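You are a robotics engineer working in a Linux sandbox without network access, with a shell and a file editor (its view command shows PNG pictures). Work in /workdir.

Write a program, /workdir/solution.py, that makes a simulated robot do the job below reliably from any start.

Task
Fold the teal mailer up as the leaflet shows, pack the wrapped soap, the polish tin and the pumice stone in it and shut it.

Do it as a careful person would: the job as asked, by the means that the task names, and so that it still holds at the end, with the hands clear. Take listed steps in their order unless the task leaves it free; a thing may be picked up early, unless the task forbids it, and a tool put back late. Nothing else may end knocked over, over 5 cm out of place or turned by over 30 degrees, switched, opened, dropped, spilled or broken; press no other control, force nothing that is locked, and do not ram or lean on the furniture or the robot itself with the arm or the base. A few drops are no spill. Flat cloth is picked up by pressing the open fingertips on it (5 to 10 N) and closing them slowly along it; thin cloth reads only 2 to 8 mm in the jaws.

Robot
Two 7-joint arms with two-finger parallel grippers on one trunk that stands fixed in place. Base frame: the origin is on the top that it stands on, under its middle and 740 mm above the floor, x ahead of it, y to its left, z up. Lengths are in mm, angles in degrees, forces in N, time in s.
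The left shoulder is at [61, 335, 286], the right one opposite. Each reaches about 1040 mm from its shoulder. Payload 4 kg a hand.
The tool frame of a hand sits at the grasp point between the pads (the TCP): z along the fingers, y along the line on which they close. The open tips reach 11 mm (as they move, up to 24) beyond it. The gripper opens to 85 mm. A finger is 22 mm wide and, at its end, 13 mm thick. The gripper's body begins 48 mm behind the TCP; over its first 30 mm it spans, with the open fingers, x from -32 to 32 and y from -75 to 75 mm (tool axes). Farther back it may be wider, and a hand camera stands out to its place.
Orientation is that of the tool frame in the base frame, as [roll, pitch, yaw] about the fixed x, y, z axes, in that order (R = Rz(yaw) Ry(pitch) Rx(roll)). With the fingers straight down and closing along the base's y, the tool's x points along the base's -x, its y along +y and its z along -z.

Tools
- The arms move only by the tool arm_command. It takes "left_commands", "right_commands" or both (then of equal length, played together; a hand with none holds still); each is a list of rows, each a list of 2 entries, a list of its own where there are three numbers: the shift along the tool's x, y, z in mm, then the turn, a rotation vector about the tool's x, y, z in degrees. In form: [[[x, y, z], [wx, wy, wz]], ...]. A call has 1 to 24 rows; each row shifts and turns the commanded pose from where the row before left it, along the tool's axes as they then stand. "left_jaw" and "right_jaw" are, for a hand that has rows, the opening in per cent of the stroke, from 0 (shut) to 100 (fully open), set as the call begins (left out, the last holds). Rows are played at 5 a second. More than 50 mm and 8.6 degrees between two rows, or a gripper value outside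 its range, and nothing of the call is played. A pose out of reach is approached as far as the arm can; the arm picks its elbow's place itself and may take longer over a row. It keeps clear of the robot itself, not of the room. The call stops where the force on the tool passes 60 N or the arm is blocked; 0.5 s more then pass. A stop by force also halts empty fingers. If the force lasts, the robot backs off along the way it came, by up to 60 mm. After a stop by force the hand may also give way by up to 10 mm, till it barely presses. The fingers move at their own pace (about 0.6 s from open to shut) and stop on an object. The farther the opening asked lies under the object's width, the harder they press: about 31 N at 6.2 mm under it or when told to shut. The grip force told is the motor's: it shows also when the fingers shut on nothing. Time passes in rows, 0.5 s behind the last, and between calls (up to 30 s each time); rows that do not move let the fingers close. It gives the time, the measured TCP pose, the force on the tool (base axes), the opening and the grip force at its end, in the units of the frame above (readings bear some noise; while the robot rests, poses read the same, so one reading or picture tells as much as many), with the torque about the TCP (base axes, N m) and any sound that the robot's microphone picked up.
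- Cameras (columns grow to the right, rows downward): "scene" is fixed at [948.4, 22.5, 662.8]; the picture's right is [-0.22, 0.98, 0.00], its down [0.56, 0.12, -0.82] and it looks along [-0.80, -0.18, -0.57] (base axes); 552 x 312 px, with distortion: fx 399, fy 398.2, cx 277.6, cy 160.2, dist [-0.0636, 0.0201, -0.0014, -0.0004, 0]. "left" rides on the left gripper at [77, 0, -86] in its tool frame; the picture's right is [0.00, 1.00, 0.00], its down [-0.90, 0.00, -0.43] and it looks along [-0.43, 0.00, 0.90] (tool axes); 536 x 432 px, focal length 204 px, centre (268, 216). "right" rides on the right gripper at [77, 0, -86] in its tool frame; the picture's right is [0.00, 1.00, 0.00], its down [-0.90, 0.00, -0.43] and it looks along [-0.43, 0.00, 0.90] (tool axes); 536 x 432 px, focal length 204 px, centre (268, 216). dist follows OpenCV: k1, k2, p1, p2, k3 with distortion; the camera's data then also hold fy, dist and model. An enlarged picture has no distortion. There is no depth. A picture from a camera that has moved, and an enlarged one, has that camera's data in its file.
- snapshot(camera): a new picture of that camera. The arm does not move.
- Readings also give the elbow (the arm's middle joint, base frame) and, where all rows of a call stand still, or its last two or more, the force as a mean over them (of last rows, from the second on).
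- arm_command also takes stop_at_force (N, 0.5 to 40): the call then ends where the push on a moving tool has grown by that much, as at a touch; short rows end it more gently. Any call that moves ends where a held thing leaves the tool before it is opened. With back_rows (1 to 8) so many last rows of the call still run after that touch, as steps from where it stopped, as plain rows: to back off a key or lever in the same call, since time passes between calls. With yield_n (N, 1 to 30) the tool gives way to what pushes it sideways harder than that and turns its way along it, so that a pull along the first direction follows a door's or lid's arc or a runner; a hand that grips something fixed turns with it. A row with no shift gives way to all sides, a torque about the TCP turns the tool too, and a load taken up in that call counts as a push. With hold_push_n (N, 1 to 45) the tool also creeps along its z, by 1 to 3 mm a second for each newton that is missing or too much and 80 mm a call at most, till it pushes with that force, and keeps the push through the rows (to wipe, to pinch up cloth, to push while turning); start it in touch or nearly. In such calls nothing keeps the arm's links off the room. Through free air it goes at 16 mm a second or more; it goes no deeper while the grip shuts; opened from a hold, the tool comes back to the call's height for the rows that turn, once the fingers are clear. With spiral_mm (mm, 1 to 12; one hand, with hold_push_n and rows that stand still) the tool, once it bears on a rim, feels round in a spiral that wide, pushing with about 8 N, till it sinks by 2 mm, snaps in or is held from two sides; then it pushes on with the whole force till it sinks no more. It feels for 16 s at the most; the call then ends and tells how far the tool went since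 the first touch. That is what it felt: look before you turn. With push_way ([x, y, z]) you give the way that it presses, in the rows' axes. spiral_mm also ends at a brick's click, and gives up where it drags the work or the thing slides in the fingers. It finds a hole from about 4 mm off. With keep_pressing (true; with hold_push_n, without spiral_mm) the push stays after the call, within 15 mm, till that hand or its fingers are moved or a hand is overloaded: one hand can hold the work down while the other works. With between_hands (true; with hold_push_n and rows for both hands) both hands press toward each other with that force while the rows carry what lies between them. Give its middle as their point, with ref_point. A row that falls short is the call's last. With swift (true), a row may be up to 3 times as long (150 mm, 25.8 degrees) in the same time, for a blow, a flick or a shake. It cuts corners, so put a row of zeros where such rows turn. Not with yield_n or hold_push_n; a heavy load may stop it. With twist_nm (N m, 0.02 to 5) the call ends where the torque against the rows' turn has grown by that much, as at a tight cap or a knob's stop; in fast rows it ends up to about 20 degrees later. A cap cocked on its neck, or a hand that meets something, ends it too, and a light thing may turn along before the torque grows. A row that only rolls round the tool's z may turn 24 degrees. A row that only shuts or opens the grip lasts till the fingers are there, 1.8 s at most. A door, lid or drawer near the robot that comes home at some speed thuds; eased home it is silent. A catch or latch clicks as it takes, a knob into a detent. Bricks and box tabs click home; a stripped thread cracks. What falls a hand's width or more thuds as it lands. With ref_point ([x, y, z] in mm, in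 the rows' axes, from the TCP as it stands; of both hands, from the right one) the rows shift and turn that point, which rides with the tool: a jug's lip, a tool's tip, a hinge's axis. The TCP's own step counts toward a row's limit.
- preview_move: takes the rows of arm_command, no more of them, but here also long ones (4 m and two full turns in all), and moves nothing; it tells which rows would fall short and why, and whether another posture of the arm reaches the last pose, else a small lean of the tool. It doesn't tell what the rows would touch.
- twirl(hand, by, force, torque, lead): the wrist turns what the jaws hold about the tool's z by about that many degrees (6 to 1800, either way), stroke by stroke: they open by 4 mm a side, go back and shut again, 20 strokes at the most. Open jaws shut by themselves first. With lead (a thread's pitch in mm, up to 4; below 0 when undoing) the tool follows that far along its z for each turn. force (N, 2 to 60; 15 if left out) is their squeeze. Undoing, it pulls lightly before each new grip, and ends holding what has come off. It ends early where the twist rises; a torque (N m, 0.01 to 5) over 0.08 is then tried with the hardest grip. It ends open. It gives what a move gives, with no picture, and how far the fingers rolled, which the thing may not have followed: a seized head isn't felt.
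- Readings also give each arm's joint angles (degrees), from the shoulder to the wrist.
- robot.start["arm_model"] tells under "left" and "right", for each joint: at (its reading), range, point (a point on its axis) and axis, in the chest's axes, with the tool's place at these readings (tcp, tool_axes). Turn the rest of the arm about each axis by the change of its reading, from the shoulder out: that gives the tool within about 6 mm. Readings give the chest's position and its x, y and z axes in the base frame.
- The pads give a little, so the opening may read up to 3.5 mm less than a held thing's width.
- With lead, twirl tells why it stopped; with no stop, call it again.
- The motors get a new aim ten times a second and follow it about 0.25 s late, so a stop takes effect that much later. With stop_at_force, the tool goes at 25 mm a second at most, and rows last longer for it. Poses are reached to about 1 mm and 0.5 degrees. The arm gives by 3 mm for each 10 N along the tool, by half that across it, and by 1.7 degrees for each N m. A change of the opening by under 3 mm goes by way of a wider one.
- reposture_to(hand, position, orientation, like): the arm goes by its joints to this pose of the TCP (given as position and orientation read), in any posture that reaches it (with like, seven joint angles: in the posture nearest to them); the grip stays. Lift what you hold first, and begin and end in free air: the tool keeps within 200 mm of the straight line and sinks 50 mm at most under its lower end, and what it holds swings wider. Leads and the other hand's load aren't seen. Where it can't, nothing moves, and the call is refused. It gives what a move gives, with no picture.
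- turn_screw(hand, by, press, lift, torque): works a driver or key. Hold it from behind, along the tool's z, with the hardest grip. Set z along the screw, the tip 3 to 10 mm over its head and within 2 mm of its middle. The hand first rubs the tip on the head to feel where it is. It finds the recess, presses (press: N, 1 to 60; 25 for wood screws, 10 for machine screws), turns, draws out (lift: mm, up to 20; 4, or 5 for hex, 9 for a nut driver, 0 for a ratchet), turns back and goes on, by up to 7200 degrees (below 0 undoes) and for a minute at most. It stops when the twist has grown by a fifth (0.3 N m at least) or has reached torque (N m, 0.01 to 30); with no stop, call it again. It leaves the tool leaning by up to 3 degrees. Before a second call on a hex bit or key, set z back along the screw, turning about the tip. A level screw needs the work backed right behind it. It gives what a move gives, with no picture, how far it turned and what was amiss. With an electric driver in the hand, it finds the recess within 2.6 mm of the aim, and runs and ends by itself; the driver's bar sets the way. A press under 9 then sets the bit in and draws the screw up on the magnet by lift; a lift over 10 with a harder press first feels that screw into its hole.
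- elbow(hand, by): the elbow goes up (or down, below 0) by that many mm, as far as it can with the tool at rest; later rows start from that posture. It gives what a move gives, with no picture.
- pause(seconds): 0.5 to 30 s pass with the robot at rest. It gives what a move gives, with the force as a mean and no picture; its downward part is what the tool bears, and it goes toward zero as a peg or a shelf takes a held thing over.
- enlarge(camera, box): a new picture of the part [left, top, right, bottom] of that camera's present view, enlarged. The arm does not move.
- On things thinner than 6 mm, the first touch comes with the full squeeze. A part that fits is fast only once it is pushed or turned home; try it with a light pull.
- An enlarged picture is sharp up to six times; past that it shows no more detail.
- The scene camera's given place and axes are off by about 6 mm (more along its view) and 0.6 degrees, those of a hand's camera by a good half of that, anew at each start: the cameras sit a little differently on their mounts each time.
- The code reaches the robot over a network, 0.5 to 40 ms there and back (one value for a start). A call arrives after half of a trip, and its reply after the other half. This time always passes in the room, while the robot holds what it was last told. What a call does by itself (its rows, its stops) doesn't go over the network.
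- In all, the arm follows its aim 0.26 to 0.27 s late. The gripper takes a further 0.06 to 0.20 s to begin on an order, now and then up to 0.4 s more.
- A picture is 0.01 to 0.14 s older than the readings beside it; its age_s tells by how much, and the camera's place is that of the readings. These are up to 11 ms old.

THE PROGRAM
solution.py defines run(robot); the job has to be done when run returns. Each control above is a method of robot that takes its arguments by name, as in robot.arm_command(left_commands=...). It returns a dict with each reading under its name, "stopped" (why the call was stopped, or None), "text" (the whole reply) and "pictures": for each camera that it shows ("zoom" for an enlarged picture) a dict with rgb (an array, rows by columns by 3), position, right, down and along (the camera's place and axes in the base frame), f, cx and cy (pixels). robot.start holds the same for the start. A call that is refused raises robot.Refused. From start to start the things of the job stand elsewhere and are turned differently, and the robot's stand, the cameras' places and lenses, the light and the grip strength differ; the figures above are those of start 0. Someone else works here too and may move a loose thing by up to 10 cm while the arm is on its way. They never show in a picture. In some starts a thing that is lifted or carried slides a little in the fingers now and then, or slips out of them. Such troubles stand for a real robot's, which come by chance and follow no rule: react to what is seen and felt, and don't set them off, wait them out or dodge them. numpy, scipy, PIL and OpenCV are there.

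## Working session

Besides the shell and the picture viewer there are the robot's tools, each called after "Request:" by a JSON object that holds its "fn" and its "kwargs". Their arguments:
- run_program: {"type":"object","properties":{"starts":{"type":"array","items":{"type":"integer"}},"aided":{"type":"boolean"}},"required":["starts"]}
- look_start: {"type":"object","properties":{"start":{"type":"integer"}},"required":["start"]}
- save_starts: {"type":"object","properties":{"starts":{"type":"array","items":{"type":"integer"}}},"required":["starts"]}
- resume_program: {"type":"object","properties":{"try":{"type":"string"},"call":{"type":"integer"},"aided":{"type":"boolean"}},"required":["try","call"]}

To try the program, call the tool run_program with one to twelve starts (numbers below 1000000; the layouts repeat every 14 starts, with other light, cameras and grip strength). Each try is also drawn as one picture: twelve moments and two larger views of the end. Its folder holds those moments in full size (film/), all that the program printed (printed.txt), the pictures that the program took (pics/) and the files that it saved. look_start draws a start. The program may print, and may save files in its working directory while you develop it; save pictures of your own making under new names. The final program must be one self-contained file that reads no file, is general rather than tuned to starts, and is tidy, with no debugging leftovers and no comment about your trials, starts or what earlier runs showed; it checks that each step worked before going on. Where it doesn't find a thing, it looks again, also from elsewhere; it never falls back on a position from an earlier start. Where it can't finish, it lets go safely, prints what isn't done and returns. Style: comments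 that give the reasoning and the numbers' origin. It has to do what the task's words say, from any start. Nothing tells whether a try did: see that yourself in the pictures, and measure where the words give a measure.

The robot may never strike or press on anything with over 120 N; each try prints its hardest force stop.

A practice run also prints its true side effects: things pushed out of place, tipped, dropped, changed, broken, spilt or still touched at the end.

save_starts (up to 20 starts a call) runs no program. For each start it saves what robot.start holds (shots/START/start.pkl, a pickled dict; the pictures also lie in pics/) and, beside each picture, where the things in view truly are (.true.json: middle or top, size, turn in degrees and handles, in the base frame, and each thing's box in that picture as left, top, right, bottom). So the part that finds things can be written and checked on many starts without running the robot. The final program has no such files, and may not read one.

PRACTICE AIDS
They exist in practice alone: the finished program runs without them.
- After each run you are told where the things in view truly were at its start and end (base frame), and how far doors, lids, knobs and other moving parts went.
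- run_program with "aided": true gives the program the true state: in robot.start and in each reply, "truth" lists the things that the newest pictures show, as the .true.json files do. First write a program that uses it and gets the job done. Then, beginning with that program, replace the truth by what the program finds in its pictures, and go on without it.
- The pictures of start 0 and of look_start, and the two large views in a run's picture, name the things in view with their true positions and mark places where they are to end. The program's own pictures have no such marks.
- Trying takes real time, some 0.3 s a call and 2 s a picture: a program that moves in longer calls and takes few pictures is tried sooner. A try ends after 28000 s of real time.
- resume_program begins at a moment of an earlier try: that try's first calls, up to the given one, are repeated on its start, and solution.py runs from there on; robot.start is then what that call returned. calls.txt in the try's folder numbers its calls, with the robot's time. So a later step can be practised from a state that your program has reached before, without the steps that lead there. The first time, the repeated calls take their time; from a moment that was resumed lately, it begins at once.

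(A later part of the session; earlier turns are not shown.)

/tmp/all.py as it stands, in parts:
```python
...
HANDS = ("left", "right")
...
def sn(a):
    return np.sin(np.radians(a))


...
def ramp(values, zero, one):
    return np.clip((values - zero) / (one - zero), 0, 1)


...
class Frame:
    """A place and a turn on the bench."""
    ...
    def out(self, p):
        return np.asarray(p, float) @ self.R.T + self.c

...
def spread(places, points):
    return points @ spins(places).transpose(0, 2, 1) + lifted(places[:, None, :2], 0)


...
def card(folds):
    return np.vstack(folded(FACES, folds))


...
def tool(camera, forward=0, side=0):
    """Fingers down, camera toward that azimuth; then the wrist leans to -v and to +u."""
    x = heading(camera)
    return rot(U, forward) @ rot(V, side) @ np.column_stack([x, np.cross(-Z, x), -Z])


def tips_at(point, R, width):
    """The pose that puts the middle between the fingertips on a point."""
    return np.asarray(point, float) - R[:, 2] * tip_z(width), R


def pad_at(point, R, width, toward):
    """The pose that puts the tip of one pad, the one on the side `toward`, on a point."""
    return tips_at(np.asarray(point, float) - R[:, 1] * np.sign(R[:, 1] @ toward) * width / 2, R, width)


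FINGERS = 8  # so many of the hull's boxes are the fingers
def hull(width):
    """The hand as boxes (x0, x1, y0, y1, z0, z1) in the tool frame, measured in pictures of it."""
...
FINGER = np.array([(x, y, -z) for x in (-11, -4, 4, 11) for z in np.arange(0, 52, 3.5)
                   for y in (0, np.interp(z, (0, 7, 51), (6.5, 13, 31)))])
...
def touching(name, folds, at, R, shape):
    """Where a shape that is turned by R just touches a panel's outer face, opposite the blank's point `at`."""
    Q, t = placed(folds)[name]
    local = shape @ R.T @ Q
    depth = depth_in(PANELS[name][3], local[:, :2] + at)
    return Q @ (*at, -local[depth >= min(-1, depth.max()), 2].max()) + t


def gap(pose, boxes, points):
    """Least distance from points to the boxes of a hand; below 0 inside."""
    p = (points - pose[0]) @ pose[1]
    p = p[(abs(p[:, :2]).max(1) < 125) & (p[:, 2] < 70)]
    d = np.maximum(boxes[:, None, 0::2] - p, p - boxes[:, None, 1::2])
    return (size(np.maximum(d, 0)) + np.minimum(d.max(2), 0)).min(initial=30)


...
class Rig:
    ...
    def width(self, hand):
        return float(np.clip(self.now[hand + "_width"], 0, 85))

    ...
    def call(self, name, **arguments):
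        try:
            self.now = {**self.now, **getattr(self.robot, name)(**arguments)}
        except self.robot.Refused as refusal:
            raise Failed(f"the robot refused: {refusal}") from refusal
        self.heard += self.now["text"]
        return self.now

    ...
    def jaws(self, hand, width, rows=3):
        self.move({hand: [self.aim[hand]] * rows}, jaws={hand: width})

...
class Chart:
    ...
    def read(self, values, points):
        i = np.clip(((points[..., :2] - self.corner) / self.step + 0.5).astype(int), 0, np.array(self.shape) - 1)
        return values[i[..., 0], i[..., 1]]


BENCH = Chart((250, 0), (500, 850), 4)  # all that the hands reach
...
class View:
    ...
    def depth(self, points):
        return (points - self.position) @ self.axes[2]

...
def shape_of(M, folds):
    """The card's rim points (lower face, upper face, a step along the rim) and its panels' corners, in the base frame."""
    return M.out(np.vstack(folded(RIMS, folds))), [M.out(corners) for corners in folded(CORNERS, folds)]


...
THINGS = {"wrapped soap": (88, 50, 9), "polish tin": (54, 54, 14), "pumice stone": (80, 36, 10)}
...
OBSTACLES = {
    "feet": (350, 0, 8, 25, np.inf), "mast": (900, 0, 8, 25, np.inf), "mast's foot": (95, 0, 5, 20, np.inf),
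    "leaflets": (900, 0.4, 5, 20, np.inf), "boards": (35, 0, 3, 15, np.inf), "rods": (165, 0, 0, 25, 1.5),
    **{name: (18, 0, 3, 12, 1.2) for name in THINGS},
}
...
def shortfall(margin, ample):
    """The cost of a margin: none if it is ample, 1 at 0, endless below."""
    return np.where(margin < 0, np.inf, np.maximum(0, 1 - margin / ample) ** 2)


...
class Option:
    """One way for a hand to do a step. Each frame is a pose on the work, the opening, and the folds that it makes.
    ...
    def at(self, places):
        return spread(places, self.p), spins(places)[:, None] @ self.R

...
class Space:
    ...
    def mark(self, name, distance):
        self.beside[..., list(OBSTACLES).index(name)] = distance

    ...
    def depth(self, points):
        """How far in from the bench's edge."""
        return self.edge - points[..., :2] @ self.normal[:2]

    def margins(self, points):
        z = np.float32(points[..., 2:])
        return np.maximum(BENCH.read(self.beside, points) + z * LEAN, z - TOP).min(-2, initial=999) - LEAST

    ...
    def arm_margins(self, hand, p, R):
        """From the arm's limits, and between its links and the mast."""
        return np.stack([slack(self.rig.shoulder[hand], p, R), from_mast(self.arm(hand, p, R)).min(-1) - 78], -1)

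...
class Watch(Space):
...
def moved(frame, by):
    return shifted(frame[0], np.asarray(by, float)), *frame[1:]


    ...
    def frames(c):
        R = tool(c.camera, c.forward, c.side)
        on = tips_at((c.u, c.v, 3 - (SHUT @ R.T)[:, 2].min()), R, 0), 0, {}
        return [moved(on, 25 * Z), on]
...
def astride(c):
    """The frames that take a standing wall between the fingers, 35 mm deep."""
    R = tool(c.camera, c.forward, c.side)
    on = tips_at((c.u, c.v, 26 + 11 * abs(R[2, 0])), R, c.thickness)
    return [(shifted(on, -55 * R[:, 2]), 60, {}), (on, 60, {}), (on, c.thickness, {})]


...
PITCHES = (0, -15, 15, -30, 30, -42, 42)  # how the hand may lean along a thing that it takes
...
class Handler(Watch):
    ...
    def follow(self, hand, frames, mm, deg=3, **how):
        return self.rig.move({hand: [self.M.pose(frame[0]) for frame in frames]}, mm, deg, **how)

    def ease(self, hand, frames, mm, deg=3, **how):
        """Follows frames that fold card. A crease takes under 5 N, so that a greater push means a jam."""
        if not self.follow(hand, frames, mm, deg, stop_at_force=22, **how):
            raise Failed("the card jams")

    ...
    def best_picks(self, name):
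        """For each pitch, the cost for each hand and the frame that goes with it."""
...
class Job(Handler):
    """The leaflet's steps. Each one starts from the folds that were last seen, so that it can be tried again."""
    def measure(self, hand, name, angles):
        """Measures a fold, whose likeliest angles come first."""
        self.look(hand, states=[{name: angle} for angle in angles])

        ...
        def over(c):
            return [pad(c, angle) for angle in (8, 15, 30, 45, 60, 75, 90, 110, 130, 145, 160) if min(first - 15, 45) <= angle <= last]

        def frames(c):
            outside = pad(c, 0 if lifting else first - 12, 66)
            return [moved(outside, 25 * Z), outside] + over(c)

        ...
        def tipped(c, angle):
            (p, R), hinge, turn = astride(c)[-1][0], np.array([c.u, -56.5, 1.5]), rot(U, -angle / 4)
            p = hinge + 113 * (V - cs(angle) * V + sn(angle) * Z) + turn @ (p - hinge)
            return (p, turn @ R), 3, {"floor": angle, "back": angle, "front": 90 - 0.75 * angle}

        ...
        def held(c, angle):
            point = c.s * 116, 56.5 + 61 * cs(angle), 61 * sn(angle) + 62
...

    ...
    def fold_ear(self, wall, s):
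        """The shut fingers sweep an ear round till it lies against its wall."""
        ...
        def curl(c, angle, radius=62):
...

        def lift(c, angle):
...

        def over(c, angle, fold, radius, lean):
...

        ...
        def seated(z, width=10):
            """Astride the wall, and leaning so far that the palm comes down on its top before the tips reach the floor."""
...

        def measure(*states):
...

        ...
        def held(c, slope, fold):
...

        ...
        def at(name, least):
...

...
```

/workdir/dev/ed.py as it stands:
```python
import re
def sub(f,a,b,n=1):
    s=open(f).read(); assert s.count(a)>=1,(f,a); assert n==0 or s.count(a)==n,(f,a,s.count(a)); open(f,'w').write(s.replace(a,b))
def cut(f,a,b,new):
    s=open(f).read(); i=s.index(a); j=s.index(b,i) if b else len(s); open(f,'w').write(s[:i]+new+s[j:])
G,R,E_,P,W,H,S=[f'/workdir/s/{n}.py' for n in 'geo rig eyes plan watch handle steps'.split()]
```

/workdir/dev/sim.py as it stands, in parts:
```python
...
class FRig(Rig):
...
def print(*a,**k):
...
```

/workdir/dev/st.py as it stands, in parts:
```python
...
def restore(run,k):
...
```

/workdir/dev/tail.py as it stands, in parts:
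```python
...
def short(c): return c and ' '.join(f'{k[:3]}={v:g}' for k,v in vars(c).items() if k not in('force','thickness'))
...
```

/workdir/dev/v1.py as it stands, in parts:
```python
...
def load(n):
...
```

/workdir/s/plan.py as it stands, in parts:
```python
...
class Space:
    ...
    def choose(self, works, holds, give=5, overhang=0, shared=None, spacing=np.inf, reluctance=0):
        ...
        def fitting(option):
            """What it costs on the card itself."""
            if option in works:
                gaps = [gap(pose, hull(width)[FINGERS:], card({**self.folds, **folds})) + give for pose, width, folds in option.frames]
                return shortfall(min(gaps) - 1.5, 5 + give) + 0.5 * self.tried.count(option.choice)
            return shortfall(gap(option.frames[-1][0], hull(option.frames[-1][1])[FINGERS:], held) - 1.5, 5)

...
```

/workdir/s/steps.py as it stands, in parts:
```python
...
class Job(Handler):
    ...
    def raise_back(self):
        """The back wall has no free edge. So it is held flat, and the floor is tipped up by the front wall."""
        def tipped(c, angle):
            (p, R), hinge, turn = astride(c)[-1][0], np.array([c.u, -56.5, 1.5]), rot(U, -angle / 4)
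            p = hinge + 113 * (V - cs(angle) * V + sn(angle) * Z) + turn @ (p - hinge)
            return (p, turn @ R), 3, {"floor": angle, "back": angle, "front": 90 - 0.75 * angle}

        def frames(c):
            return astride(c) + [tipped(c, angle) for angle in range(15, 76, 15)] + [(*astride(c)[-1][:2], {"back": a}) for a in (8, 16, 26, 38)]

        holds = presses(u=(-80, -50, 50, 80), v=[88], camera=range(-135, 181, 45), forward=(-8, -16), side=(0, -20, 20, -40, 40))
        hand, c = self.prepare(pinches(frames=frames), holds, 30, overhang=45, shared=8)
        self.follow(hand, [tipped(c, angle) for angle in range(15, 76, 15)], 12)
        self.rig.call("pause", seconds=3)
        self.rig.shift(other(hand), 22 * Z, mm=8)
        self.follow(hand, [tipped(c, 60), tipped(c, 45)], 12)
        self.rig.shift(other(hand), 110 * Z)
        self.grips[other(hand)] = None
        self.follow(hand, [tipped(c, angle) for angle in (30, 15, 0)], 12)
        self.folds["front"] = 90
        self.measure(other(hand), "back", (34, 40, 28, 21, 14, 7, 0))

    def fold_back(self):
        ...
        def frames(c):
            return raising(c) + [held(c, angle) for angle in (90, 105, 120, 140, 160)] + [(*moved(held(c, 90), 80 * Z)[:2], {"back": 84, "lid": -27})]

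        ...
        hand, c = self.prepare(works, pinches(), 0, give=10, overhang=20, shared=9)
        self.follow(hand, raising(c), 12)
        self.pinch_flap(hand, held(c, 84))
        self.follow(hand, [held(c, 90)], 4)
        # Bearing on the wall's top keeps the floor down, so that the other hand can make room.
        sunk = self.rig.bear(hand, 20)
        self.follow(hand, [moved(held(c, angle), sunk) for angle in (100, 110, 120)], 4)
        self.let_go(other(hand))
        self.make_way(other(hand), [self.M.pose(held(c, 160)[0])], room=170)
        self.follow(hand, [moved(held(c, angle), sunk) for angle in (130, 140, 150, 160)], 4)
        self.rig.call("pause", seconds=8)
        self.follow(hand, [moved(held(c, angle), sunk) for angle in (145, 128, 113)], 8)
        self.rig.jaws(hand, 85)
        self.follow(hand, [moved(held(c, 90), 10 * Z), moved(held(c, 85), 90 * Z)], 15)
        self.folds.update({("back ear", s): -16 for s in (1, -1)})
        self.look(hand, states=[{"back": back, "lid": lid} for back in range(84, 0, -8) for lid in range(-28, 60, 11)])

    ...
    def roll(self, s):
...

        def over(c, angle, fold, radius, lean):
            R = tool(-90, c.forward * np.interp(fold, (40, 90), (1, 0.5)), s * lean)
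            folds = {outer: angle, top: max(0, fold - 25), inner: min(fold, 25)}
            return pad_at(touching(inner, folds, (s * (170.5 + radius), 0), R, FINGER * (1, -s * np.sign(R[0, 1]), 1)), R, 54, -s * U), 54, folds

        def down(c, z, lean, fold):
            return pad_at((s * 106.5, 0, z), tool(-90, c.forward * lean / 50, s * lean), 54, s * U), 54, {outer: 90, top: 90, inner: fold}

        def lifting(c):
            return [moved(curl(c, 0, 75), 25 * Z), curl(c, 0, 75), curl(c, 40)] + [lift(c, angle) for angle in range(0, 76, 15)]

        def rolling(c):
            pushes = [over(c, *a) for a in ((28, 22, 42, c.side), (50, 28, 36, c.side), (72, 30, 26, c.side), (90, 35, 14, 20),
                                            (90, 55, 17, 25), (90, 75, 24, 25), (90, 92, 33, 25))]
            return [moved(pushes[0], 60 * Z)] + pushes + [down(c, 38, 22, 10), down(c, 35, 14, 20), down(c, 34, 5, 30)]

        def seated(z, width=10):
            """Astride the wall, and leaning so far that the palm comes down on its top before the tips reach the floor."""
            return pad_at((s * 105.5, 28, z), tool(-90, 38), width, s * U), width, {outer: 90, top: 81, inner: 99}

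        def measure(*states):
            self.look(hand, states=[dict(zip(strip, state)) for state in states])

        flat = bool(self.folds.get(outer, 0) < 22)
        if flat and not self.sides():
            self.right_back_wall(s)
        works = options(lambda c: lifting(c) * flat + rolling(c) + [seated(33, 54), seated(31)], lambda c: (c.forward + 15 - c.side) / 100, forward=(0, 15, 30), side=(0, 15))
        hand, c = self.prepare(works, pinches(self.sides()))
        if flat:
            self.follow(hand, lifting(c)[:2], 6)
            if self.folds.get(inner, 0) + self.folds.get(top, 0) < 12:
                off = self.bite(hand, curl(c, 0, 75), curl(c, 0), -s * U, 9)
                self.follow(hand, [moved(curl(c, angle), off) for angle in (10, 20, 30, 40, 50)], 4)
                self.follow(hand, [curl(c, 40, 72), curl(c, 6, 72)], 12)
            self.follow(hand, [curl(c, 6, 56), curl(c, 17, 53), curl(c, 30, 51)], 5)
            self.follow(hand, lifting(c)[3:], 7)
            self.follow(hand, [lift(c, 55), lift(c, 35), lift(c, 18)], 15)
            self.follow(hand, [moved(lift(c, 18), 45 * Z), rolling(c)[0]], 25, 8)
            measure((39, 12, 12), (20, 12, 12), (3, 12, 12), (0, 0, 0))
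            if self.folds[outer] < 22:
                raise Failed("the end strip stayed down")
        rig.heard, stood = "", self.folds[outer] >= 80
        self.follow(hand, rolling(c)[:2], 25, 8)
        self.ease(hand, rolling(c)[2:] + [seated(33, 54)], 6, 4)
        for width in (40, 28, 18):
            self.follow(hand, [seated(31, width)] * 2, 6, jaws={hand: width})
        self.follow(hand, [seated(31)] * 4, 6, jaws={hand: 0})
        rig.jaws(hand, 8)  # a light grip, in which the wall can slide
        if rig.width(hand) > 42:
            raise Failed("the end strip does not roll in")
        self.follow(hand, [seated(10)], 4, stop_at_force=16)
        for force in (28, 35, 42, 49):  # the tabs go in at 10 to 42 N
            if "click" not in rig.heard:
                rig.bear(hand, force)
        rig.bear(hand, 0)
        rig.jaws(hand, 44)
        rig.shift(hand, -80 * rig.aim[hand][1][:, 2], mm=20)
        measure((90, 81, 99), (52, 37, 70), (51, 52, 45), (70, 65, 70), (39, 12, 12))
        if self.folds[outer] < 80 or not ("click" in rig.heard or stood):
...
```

```bash
cd /workdir; grep '^304 ' runs/069_start32/log.txt | cut -c150-700; grep -c OFF runs/069*/log.txt; W=130 ./lg 069_start31 8 | grep -v "elbow\| take \| bite \| travel" | tail -22;  W=170 ./lg 069_start31 10 | head -3; grep "look#" runs/069_start31/log.txt | tail -5 | head -1
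```

```text
0.0] dM=[1, 5],-0.1    
runs/069_start31/log.txt:1
runs/069_start32/log.txt:17
runs/069_start36/log.txt:1
278 376s roll L[216,-27,3] F[1,2,7] w54.8 (rF[1,1,13]) [-1,-1],0.4 
283 385s roll L[179,-26,51] F[5,0,4] w55.9 (rF[-5,1,10]) [-4,-2],0.4 riw=35 rwt=15 
284 387s roll L[211,-27,9] F[0,-1,0] w54.2 (rF[-2,0,11]) [-3,-2],0.4 riw=12 rwt=-0 
285 389s roll L[190,-25,28] F[10,-1,5] w56.8 (rF[-6,1,8]) [-4,-2],0.4 riw=27 rwt=5 
286 395s roll L[77,-20,100] F[0,0,2] w54.6 (rF[-1,0,11]) [-3,-1],1.4 riw=50 rwt=13 row=63 
287 396s roll L[61,-18,100] F[0,-1,2] w54.6 (rF[-1,0,10]) [-3,-1],1.4 row=73 
288 398s roll L[158,-26,65] F[0,0,1] w54.6 (rF[1,-1,7]) [-2,-2],0.4 riw=26 rwt=2 row=34 
289 400s roll L[258,2,91] F[0,0,1] w54.6 (rF[2,-1,9]) [-1,-2],0.4 
 look#291 [ 262.3 -146. 89.5] [-1,-1],0.5 share 0.78 fw=91/90 rfe=93/90 lfe=-26/-25 bw=84/83 rbe=93/93 lbe=-30/-32 l=-33/-33 row=3
292 402s roll L[258,1,31] F[0,-1,0] w54.6 (rF[1,-1,8]) [-2,-1],0.5 
293 408s ease L[147,2,85] F[1,1,0] w54.0 (rF[1,0,7]) [-2,-1],0.5 riw=34 rwt=6 row=74 
294 413s ease L[79,16,34] F[-1,0,1] w55.0 (rF[-1,0,10]) [-2,0],0.5 riw=46 rwt=82 row=88 rbe=89 
295 415s ease L[79,29,33] F[0,-2,1] w55.5 (rF[0,-1,6]) [-2,0],0.5 riw=51 
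296 416s roll L[86,29,31] F[-1,1,2] w40.2 (rF[1,0,9]) [-2,0],0.5 riw=57 rwt=86 
297 418s roll L[92,29,30] F[-3,0,-1] w28.1 (rF[1,0,8]) [-1,-1],-0.5 riw=69 rwt=88 
298 418s roll L[95,29,30] F[-4,0,0] w19.6 (rF[2,-1,7]) [-1,-1],-0.5 rwt=85 riw=81 
299 420s roll L[100,29,32] F[-4,-1,0] w9.2 (rF[4,0,10]) [0,-1],-0.5 rwt=70 riw=110 
300 421s roll L[100,29,31] F[-4,-1,0] w9.2 (rF[4,0,7]) [0,-1],-0.5 
301 423s roll L[100,30,29] F[-2,0,0] w9.7 [0,-1],-0.5 rwt=80 riw=100 : click,click STOP stopped in row 4 (left hand): the force on
302 424s roll L[100,28,32] F[0,-1,0] w43.7 [-1,-1],-0.5 
303 426s roll L[100,-22,94] F[0,-1,0] w43.7 [-1,-1],-0.5 
 look#305 [ 260.5 -145.6 89.3] [-1,-3],0.7 share 0.85 fw=92/90 rfe=93/90 lfe=-26/-25 bw=85/84 rbe=93/90 lbe=-31/-32 l=-34/-33 row=
=== 10 fold the second back ear call 333 t 466 cpu 38
FAILED there is no room for it
334 473s withdraw (lF[1,0,13]) R[-129,-21,84] F[-1,1,-1] w0.2 [1,0],-0.5 
   look#333 [250.5 -46.7 105.5] dM=[1, 0],0.5 share 0.91 lfe=93/92 bw=84/84 lbe=-36/-32 l=-32/-34 0.1s
```

```bash
cd /workdir; sed 's/  */ /g' /tmp/simB.txt | cut -c1-150 | awk '/^==/{n=0} /Could not/{n++} n<2'
```

```text
== layout 0 [ 136. -167. 48.]
 plan 3.30 at [ 180.7 -212.1 47.7] right [u=70 cam=180 sid=0 for=25] hold [u=70 v=29 cam=-45 for=-15 sid=0] 3.3s
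 plan 1.21 at [ 180.7 -212.1 47.7] stay right [u=70 cam=0 sid=0 for=25] hold [u=70 v=29 cam=-135 for=-15 sid=0] 1.3s
 lift the front wall 1.21 r 5s carryL(0.2)->[181, -212, 48]
 plan 4.81 at [ 195.7 -137.1 47.7] right [u=70 cam=0 sid=0 for=25] hold [u=-45 v=25 cam=180 for=0 sid=0] 4.0s
 plan 3.71 at [ 195.7 -137.1 47.7] right [u=70 cam=0 sid=0 for=25] hold [u=-45 v=25 cam=180 for=0 sid=0] 4.2s
 plan 1.68 at [ 195.7 -137.1 47.7] stay right [u=70 cam=0 sid=0 for=25] hold [u=-45 v=25 cam=180 for=0 sid=0] 2.2s
 fold the front wall 1.68 r 12s soap->[-202, -154] carryL(0.2)->[196, -137, 48]
 plan 1.92 at [ 195.2 -195.2 -15. ] right [u=70 v=-56.5 cam=0 for=0 sid=15] hold [u=-50 v=88 cam=90 for=-8 sid=0] 4.6s
 plan 2.02 at [ 195.2 -195.2 -15. ] right [u=70 v=-56.5 cam=0 for=0 sid=15] hold [u=-50 v=88 cam=90 for=-8 sid=0] 4.5s
Could not raise the back wall: the right hand finds no way
 raise the back wall 2.02 r 16s h tin->[134, 206]
 plan 1.92 at [ 195.2 -195.2 -15. ] right [u=70 v=-56.5 cam=0 for=0 sid=15] hold [u=-50 v=88 cam=90 for=-8 sid=0] 4.6s
== layout 6 [ 164. -127. 28.]
 plan 4.01 at [ 209.4 -141.8 27.9] right [u=70 cam=0 sid=0 for=25] hold [u=70 v=29 cam=-135 for=-15 sid=0] 6.7s
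Could not lift the front wall: the right hand finds no way
 lift the front wall 4.01 r 12s
 plan 4.01 at [ 209.4 -141.8 27.9] right [u=70 cam=0 sid=0 for=25] hold [u=70 v=29 cam=-135 for=-15 sid=0] 4.7s
== layout 7 [ 166. -194. 46.]
 plan 2.62 at [ 195.9 -194.3 45.7] right [u=70 cam=0 sid=0 for=25] hold [u=70 v=29 cam=-135 for=-15 sid=0] 2.9s
 plan 0.93 at [ 195.9 -194.3 45.7] stay right [u=70 cam=0 sid=0 for=25] hold [u=70 v=29 cam=-135 for=-15 sid=0] 1.3s
 lift the front wall 0.93 r 4s carryL(0.2)->[196, -194, 46]
 plan 3.93 at [ 225.9 -179.3 45.7] right [u=70 cam=0 sid=0 for=25] hold [u=-45 v=25 cam=180 for=0 sid=0] 3.0s
 plan 2.14 at [ 225.9 -179.3 45.7] stay right [u=70 cam=0 sid=0 for=25] hold [u=-45 v=25 cam=180 for=0 sid=0] 1.7s
 fold the front wall 2.14 r 5s carryL(0.2)->[226, -179, 46]
 plan 2.78 at [-237.8 -441. 15. ] right [u=35 v=-56.5 cam=180 for=0 sid=0] hold [u=80 v=88 cam=90 for=-16 sid=40] 5.5s
Could not raise the back wall: the mailer can't be brought to its place
 raise the back wall 2.78 r 8s
 plan 2.78 at [-237.8 -441. 15. ] right [u=35 v=-56.5 cam=180 for=0 sid=0] hold [u=80 v=88 cam=90 for=-16 sid=40] 5.5s
== layout 2 [ 203. -387. 98.]
 plan 2.00 at [ 202.7 -387.4 98. ] stay left [u=-40 cam=180 sid=15 for=5] hold [u=-45 v=29 cam=-90 for=-15 sid=-30] 2.3s
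 lift the front wall 2.00 l 2s
 plan 1.36 at [ 202.7 -387.4 98. ] stay left [u=70 cam=180 sid=0 for=25] hold [u=-20 v=25 cam=90 for=0 sid=-30] 1.2s
 fold the front wall 1.36 l 1s
 plan 7.08 at [ 289.2 -218.5 59.5] right [u=-70 v=-56.5 cam=0 for=0 sid=15] hold [u=50 v=88 cam=-45 for=-16 sid=20] 3.2s
 plan 5.45 at [ 289.2 -218.5 59.5] right [u=-35 v=-56.5 cam=0 for=0 sid=15] hold [u=80 v=88 cam=-45 for=-16 sid=20] 2.9s
 plan 4.35 at [ 289.2 -218.5 59.5] right [u=-35 v=-56.5 cam=0 for=0 sid=15] hold [u=80 v=88 cam=-45 for=-16 sid=20] 3.0s
Could not raise the back wall: the pumice stone can't be set aside
 raise the back wall 4.35 r 15s soap->[-34, -610] h tin->[86, -610]
 plan 4.15 at [ 289.2 -218.5 59.5] right [u=-35 v=-56.5 cam=0 for=0 sid=15] hold [u=80 v=88 cam=-45 for=-16 sid=20] 3.0s
== layout 13 [ 270. -368. 89.]
 plan 2.91 at [ 224.5 -412.9 89.5] right [u=40 cam=180 sid=0 for=25] hold [u=70 v=29 cam=-90 for=0 sid=30] 3.2s
 !! slack left -11 let_go 1235
 plan 1.54 at [ 224.5 -412.9 89.5] stay right [u=40 cam=180 sid=0 for=25] hold [u=70 v=29 cam=-90 for=0 sid=30] 1.2s
 lift the front wall 1.54 r 5s carryL(0.5)->[225, -413, 89]
 plan 1.21 at [ 224.5 -412.9 89.5] stay right [u=-70 cam=180 sid=0 for=25] hold [u=20 v=25 cam=-90 for=0 sid=30] 1.5s
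 fold the front wall 1.21 r 2s
 plan 6.71 at [ 292.8 -218.6 59.5] right [u=-70 v=-56.5 cam=0 for=0 sid=15] hold [u=50 v=88 cam=-45 for=-16 sid=20] 3.4s
Could not raise the back wall: the pumice stone can't be set aside
 raise the back wall 6.71 r 5s
 plan 6.71 at [ 292.8 -218.6 59.5] right [u=-70 v=-56.5 cam=0 for=0 sid=15] hold [u=50 v=88 cam=-45 for=-16 sid=20] 3.3s
```

```bash
cd /workdir; cat > /tmp/ed2.py <<'E'
exec(open('dev/ed.py').read())
sub(S,"for angle in (90, 105, 120, 140, 160)]","for angle in (90, 105, 120, 137, 153)]")
sub(S,"held(c, 160)[0])]","held(c, 153)[0])]")
sub(S,"for angle in (130, 140, 150, 160)]","for angle in (130, 140, 153)]")
sub(S,"for angle in (145, 128, 113)]","for angle in (138, 122, 109)]")
# raise the back wall farther, so that the blank doesn't rock over
sub(S,"return astride(c) + [tipped(c, angle) for angle in range(15, 76, 15)]","return astride(c) + [tipped(c, angle) for angle in range(16, 81, 16)]")
sub(S,'''        self.follow(hand, [tipped(c, angle) for angle in range(15, 76, 15)], 12)
        self.rig.call("pause", seconds=3)
''','''        self.follow(hand, frames(c)[3:8], 12)
        self.rig.call("pause", seconds=9)  # with the wall under 33 degrees, the blank would rock over onto it
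''')
sub(S,"(34, 40, 28, 21, 14, 7, 0)","(39, 46, 32, 24, 16, 8, 0)")
sub(S,"for a in (8, 16, 26, 38)]","for a in (8, 16, 28, 42)]")
cut(S,'        def over(c, angle, fold, radius, lean):','        def measure(*states)','''        def over(c, angle, fold, radius, lean):
            """The inner finger's back pushes the strip over. It stays close to the creases, or only the softest one would fold."""
            share = ramp(fold, 30, 92)
            R = tool(-90, c.forward + (19 - c.forward) * share, s * lean)
            folds = {outer: angle, top: max(0, fold - 25), inner: min(fold, 25)}
            tip = touching(inner, folds, (s * (170.5 + radius), 22 * share), R, FINGER * (1, -s * np.sign(R[0, 1]), 1))
            return pad_at(tip, R, 54, -s * U), 54, folds

        def down(z, width, side=0, forward=38, fold=99):
            """Astride the wall, and leaning so far that the palm comes down on its top before the tips reach the floor."""
            return pad_at((s * 106, 28, z), tool(-90, forward, s * side), width, s * U), width, {outer: 90, top: 81, inner: fold}

        def lifting(c):
            return [moved(curl(c, 0, 75), 25 * Z), curl(c, 0, 75), curl(c, 40)] + [lift(c, angle) for angle in range(0, 76, 15)]

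        def rolling(c):
            pushes = [over(c, *a) for a in ((28, 22, 42, c.side), (50, 28, 30, c.side), (72, 30, 14, c.side), (90, 33, 8, 20),
                                            (90, 55, 11, 25), (90, 75, 19, 25), (90, 92, 29, 25))]
            return [moved(pushes[0], 60 * Z), *pushes, down(41, 54, 22, 22, 15)]

        # The jaws close as the hand goes down, so that the inner fingertip keeps 42 mm from the wall's top and can't slip off the strip.
        closing = [down(36, 44, 14, 30, 35), down(33, 34, 5, 38, 55), down(31, 24, fold=70), down(31, 16, fold=85)]

''')
sub(S,"rolling(c) + [seated(33, 54), seated(31)]","rolling(c) + closing[:3]")
cut(S,'        self.ease(hand, rolling(c)[2:]','        rig.jaws(hand, 8)','''        self.ease(hand, rolling(c)[2:], 6, 4)
        for frame in closing:
            self.follow(hand, [frame], 5, 4, jaws={hand: frame[1]})
        self.follow(hand, [down(31, 11)] * 4, 6, jaws={hand: 0})
''')
sub(S,"[seated(10)]","[down(10, 11)]")
sub(S,"if rig.width(hand) > 42:","if rig.width(hand) > 36:")
E
python3 /tmp/ed2.py; ./b - 5; cat dev/st.py | head -30; cat > /tmp/t1.py <<'E'
exec(open('/workdir/dev/st.py').read())
for first in (-36,-30,-24):
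    job=restore('069_start31',10); job.folds['back ear',-1]=first
    def prepare(works,holds,**k):
        print(first,sorted([(round(min(gap(pose, hull(width)[FINGERS:], card({**job.folds, **folds})) for pose, width, folds in o.frames)),short(o.choice)) for o in works])[::-1][:7]); raise Failed
    job.prepare=prepare
    try: job.fold_ear('back',-1)
    except Failed: pass
E
python3 /tmp/t1.py
```

```text
built
# offline: restore a run's state into the fake rig.  usage: exec, then job=restore(run,k)
import sys
_a=sys.argv; sys.argv=[a for a in _a if a[0]=='-']or['-x']
exec(open('/workdir/dev/sim.py').read())
sys.argv=_a
def restore(run,k):
    d='/workdir/runs/'+run; st=pickle.load(open(d+'/start.pkl','rb')); g=FRig(st,st); s=Job(g)
    n,v,M,things,aim,T,A=pickle.load(open(f'{d}/state{k:02d}.pkl','rb')); vars(s).update(v); pk=fixp(s.packed); s.packed={}; s.M=Frame(*M); g.aim=aim
    b,s.bare,s.near=pickle.load(open(d+'/world.pkl','rb')); s.beside=np.float32(b)
    for n,r in things.items(): s.note(n,None if r is None else Frame(*r))
    s.packed=pk; s.notes=[]; s.last=None
    return s
-36 [(-10, 'las=15 tur=90 sid=30 ahe=40 for=25'), (-10, 'las=15 tur=90 sid=30 ahe=40 for=10'), (-10, 'las=15 tur=45 sid=30 ahe=40 for=25'), (-10, 'las=15 tur=45 sid=30 ahe=40 for=10'), (-10, 'las=15 tur=0 sid=30 ahe=40 for=25'), (-10, 'las=15 tur=0 sid=30 ahe=40 for=10'), (-10, 'las=0 tur=90 sid=30 ahe=40 for=25')]
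-30 [(-7, 'las=15 tur=90 sid=30 ahe=40 for=25'), (-7, 'las=15 tur=90 sid=30 ahe=40 for=10'), (-7, 'las=0 tur=90 sid=30 ahe=40 for=25'), (-7, 'las=0 tur=90 sid=30 ahe=40 for=10'), (-8, 'las=15 tur=45 sid=30 ahe=40 for=25'), (-8, 'las=15 tur=45 sid=30 ahe=40 for=10'), (-8, 'las=15 tur=0 sid=30 ahe=40 for=25')]
-24 [(-4, 'las=15 tur=90 sid=30 ahe=40 for=25'), (-4, 'las=15 tur=90 sid=30 ahe=40 for=10'), (-4, 'las=15 tur=45 sid=30 ahe=40 for=25'), (-4, 'las=15 tur=45 sid=30 ahe=40 for=10'), (-4, 'las=15 tur=0 sid=30 ahe=40 for=10'), (-4, 'las=0 tur=90 sid=30 ahe=40 for=25'), (-4, 'las=0 tur=90 sid=30 ahe=40 for=10')]
```

```bash
cd /workdir; cat > /tmp/ed3.py <<'E'
exec(open('dev/ed.py').read())
sub(S,"120, 137, 153)]","120, 136, 152)]"); sub(S,"held(c, 153)","held(c, 152)"); sub(S,"(130, 140, 153)","(130, 140, 152)")
sub(P,'''                gaps = [gap(pose, hull(width)[FINGERS:], card({**self.folds, **folds})) + give for pose, width, folds in option.frames]
                return shortfall(min(gaps) - 1.5, 5 + give) + 0.5 * self.tried.count(option.choice)
''','''                margin = min(gap(pose, hull(width)[FINGERS:], card({**self.folds, **folds})) for pose, width, folds in option.frames) + give - 1.5
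                cost = 4 - margin / 2 if -1.5 * give < margin < 0 else shortfall(margin, 5 + give)  # at need, flaps give farther
                return cost + 0.5 * self.tried.count(option.choice)
''')
E
python3 /tmp/ed3.py; cat > /tmp/t2.py <<'E'
exec(open('/workdir/dev/st.py').read())
def world(n):
    st,now,W_,M0_,T0_=pickle.load(open(f'/workdir/dev/w{n}.pkl','rb')); j=Job(FRig(st,now)); j.__dict__.update(W_); j.M=Frame(*M0_); j.things={k:Frame(*r) for k,r in T0_.items()}; j.notes=[]; j.last=None; return j
if __name__=='__main__':
  for n in range(14):
    j=world(n); out=[]
    for name in THINGS:
        p=j.best_picks(name); c=np.array([p[k][0] for k in PITCHES]); 
        out.append(f"{name[-4:]}{j.things[name].row[0].round().astype(int).tolist()} {c[:3].min(0).round(1)}{c.min(0).round(1)}")
    print(n,*out)
E
python3 /tmp/t2.py | sed 's/, /,/g; s/  */ /g'
```

```text
0 soap[358,10,72] [0. 0.2][0. 0.2] tin[112,142,0] [0.3 0. ][0.3 0. ] tone[236,160,82] [0.2 0.3][0.2 0.3]
1 soap[290,246,1] [0.2 0. ][0.2 0. ] tin[180,312,0] [inf 0.7][0.6 0.5] tone[114,188,140] [inf 0.][0.4 0. ]
2 soap[284,-73,-2] [0. 0.][0. 0.] tin[113,-52,0] [0.3 0.4][0.3 0.4] tone[39,-150,101] [ 0. inf][ 0. inf]
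3 soap[292,239,169] [0.2 0. ][0.2 0. ] tin[205,323,0] [inf 1.7][1.2 0.7] tone[158,197,25] [inf 0.][1.8 0. ]
4 soap[254,321,-1] [0.4 0.3][0.4 0.3] tin[112,192,0] [inf 0.][0.4 0. ] tone[16,198,91] [inf 0.3][inf 0.3]
5 soap[291,307,91] [1.1 0.1][0.4 0.1] tin[186,332,0] [inf 0.4][0.5 0.4] tone[6,231,37] [inf inf][inf inf]
6 soap[296,61,-6] [0. 0.][0. 0.] tin[125,203,0] [inf 0.][0.4 0. ] tone[247,160,40] [1.1 0.2][0.4 0.2]
7 soap[382,54,139] [inf inf][inf inf] tin[140,210,0] [inf 0.][0.4 0. ] tone[241,46,100] [0. 0.][0. 0.]
8 soap[299,221,143] [0.2 0. ][0.2 0. ] tin[181,284,0] [inf 0.1][0.5 0.1] tone[45,163,159] [inf 0.][0.6 0. ]
9 soap[320,260,72] [0.2 0.2][0.2 0.2] tin[194,276,0] [inf 0.][0.4 0. ] tone[75,170,171] [inf 0.][0.6 0. ]
10 soap[282,247,126] [0.2 0. ][0.2 0. ] tin[163,271,0] [inf 0.2][0.4 0.2] tone[53,202,157] [inf 0.8][0.6 0.5]
11 soap[321,318,113] [0.2 0.2][0.2 0.2] tin[186,361,0] [inf 1.3][0.6 0.6] tone[10,220,53] [inf 0.7][inf 0.7]
12 soap[213,274,145] [inf 0.3][0.4 0.3] tin[24,191,0] [inf 0.][0.7 0. ] tone[108,209,100] [inf 0.8][0.5 0.4]
13 soap[265,-24,72] [0. 0.4][0. 0.4] tin[152,0,0] [0.7 0.7][0.5 0.7] tone[50,-107,1] [inf inf][inf inf]
```

```bash
cd /workdir; cat > /tmp/t3.py <<'E'
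src=open('/tmp/t2.py').read().split("if __name__")[0]; exec(src)
for n,name in ((5,'pumice stone'),(7,'wrapped soap'),(13,'pumice stone'),(11,'pumice stone'),(2,'pumice stone')):
    j=world(n); f=j.things[name]; j.mark(name,999); cb=j.M.out(card({})); print('==',n,name)
    res=[]
    for pitch in PITCHES:
      for roll in (0,-12,12,-20,20):
        for turn in (0,180):
            w=THINGS[name][1]; R=tool(0,roll,pitch); on=(tips_at((0,0,9+w/2*abs(sn(roll))),R,w)[0],R),w+22,{}
            o=Option([moved(on,95*Z),on]); pl=f.row+(0,0,turn); p,R=o.at(pl)
            mg=j.margins(spread(pl,o.cloud))[0]
            for h in HANDS:
                am=j.arm_margins(h,p,R).min(1)[0]
                res.append((min(am.min(),mg[:5].min()),h[0],pitch,roll,turn,am.round().tolist(),list(OBSTACLES)[mg.argmin()],round(mg.min())))
    for r in [r for r in sorted(res)[::-1] if r[3]==0][:2]+sorted(res)[::-1][:3]: print('  ',r[1:])
E
python3 /tmp/t3.py
```

```text
== 5 pumice stone
   ('r', 0, 0, 180, [44.0, 39.0], 'feet', -3)
   ('r', 15, 0, 180, [61.0, -12.0], 'leaflets', 6)
   ('r', 0, -20, 180, [13.0, 80.0], 'feet', 22)
   ('r', 0, -12, 180, [31.0, 63.0], 'feet', 10)
   ('r', 15, -12, 180, [60.0, 4.0], 'leaflets', 20)
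== 7 wrapped soap
   ('r', 0, 0, 180, [74.0, 239.0], 'boards', -4)
   ('r', 0, 0, 0, [76.0, 239.0], 'boards', -4)
   ('r', 15, -20, 0, [119.0, 206.0], 'rods', 2)
   ('r', 0, 20, 180, [72.0, 241.0], 'rods', 2)
   ('r', 0, -20, 0, [77.0, 241.0], 'rods', 2)
== 13 pumice stone
   ('l', 15, 0, 0, [95.0, 96.0], "mast's foot", -2)
   ('l', -15, 0, 180, [49.0, 96.0], "mast's foot", -2)
   ('l', 42, 20, 0, [52.0, 173.0], "mast's foot", 18)
   ('l', -42, -20, 180, [45.0, 173.0], "mast's foot", 18)
   ('l', 15, 20, 0, [65.0, 114.0], 'feet', 18)
== 11 pumice stone
   ('r', 0, 0, 180, [27.0, 41.0], 'feet', 4)
   ('r', 15, 0, 180, [44.0, -3.0], 'leaflets', 24)
   ('r', 15, -12, 180, [32.0, 28.0], "mast's foot", 27)
   ('r', -15, 20, 0, [135.0, 50.0], 'feet', 19)
   ('r', 0, -12, 180, [10.0, 75.0], 'feet', 11)
== 2 pumice stone
   ('l', 0, 0, 180, [118.0, 55.0], 'feet', 32)
   ('l', 0, 0, 0, [-1.0, 55.0], "mast's foot", 6)
   ('l', 0, -20, 180, [119.0, 119.0], 'polish tin', 37)
   ('l', 0, -12, 180, [121.0, 104.0], 'feet', 34)
   ('l', 0, 0, 180, [118.0, 55.0], 'feet', 32)
```

```bash
cd /workdir; cat > /tmp/t4.py <<'E'
src=open('/tmp/t2.py').read().split("if __name__")[0]; exec(src)
ims=[]
for n in (0,6,7,2,13,5):
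    j=world(n); B=j.beside; im=np.full(BENCH.shape+(3,),90,np.uint8); im[j.depth(BENCH.xy)>0]=150; im[j.bare]=215
    for i,(k,c) in enumerate(zip(OBSTACLES,[(0,0,0),(0,0,0),(60,60,60),(255,200,200),(40,120,200),None,(0,220,255),(255,0,0),(120,60,160)])):
        if c: im[B[...,i]<0]=c
    for c in shape_of(j.M,{})[1]: cv2.polylines(im,[((c[:len(c)//2,:2]-BENCH.corner)[:,::-1]/4).astype(np.int32)],True,(120,120,0))
    cv2.putText(im,str(n),(5,20),0,.7,(255,255,255),2); ims.append(im)
cv2.imwrite('/tmp/m.png',np.vstack([np.hstack(ims[:3]),np.hstack(ims[3:])]))
E
python3 /tmp/t4.py
```

```text
(no output)
```

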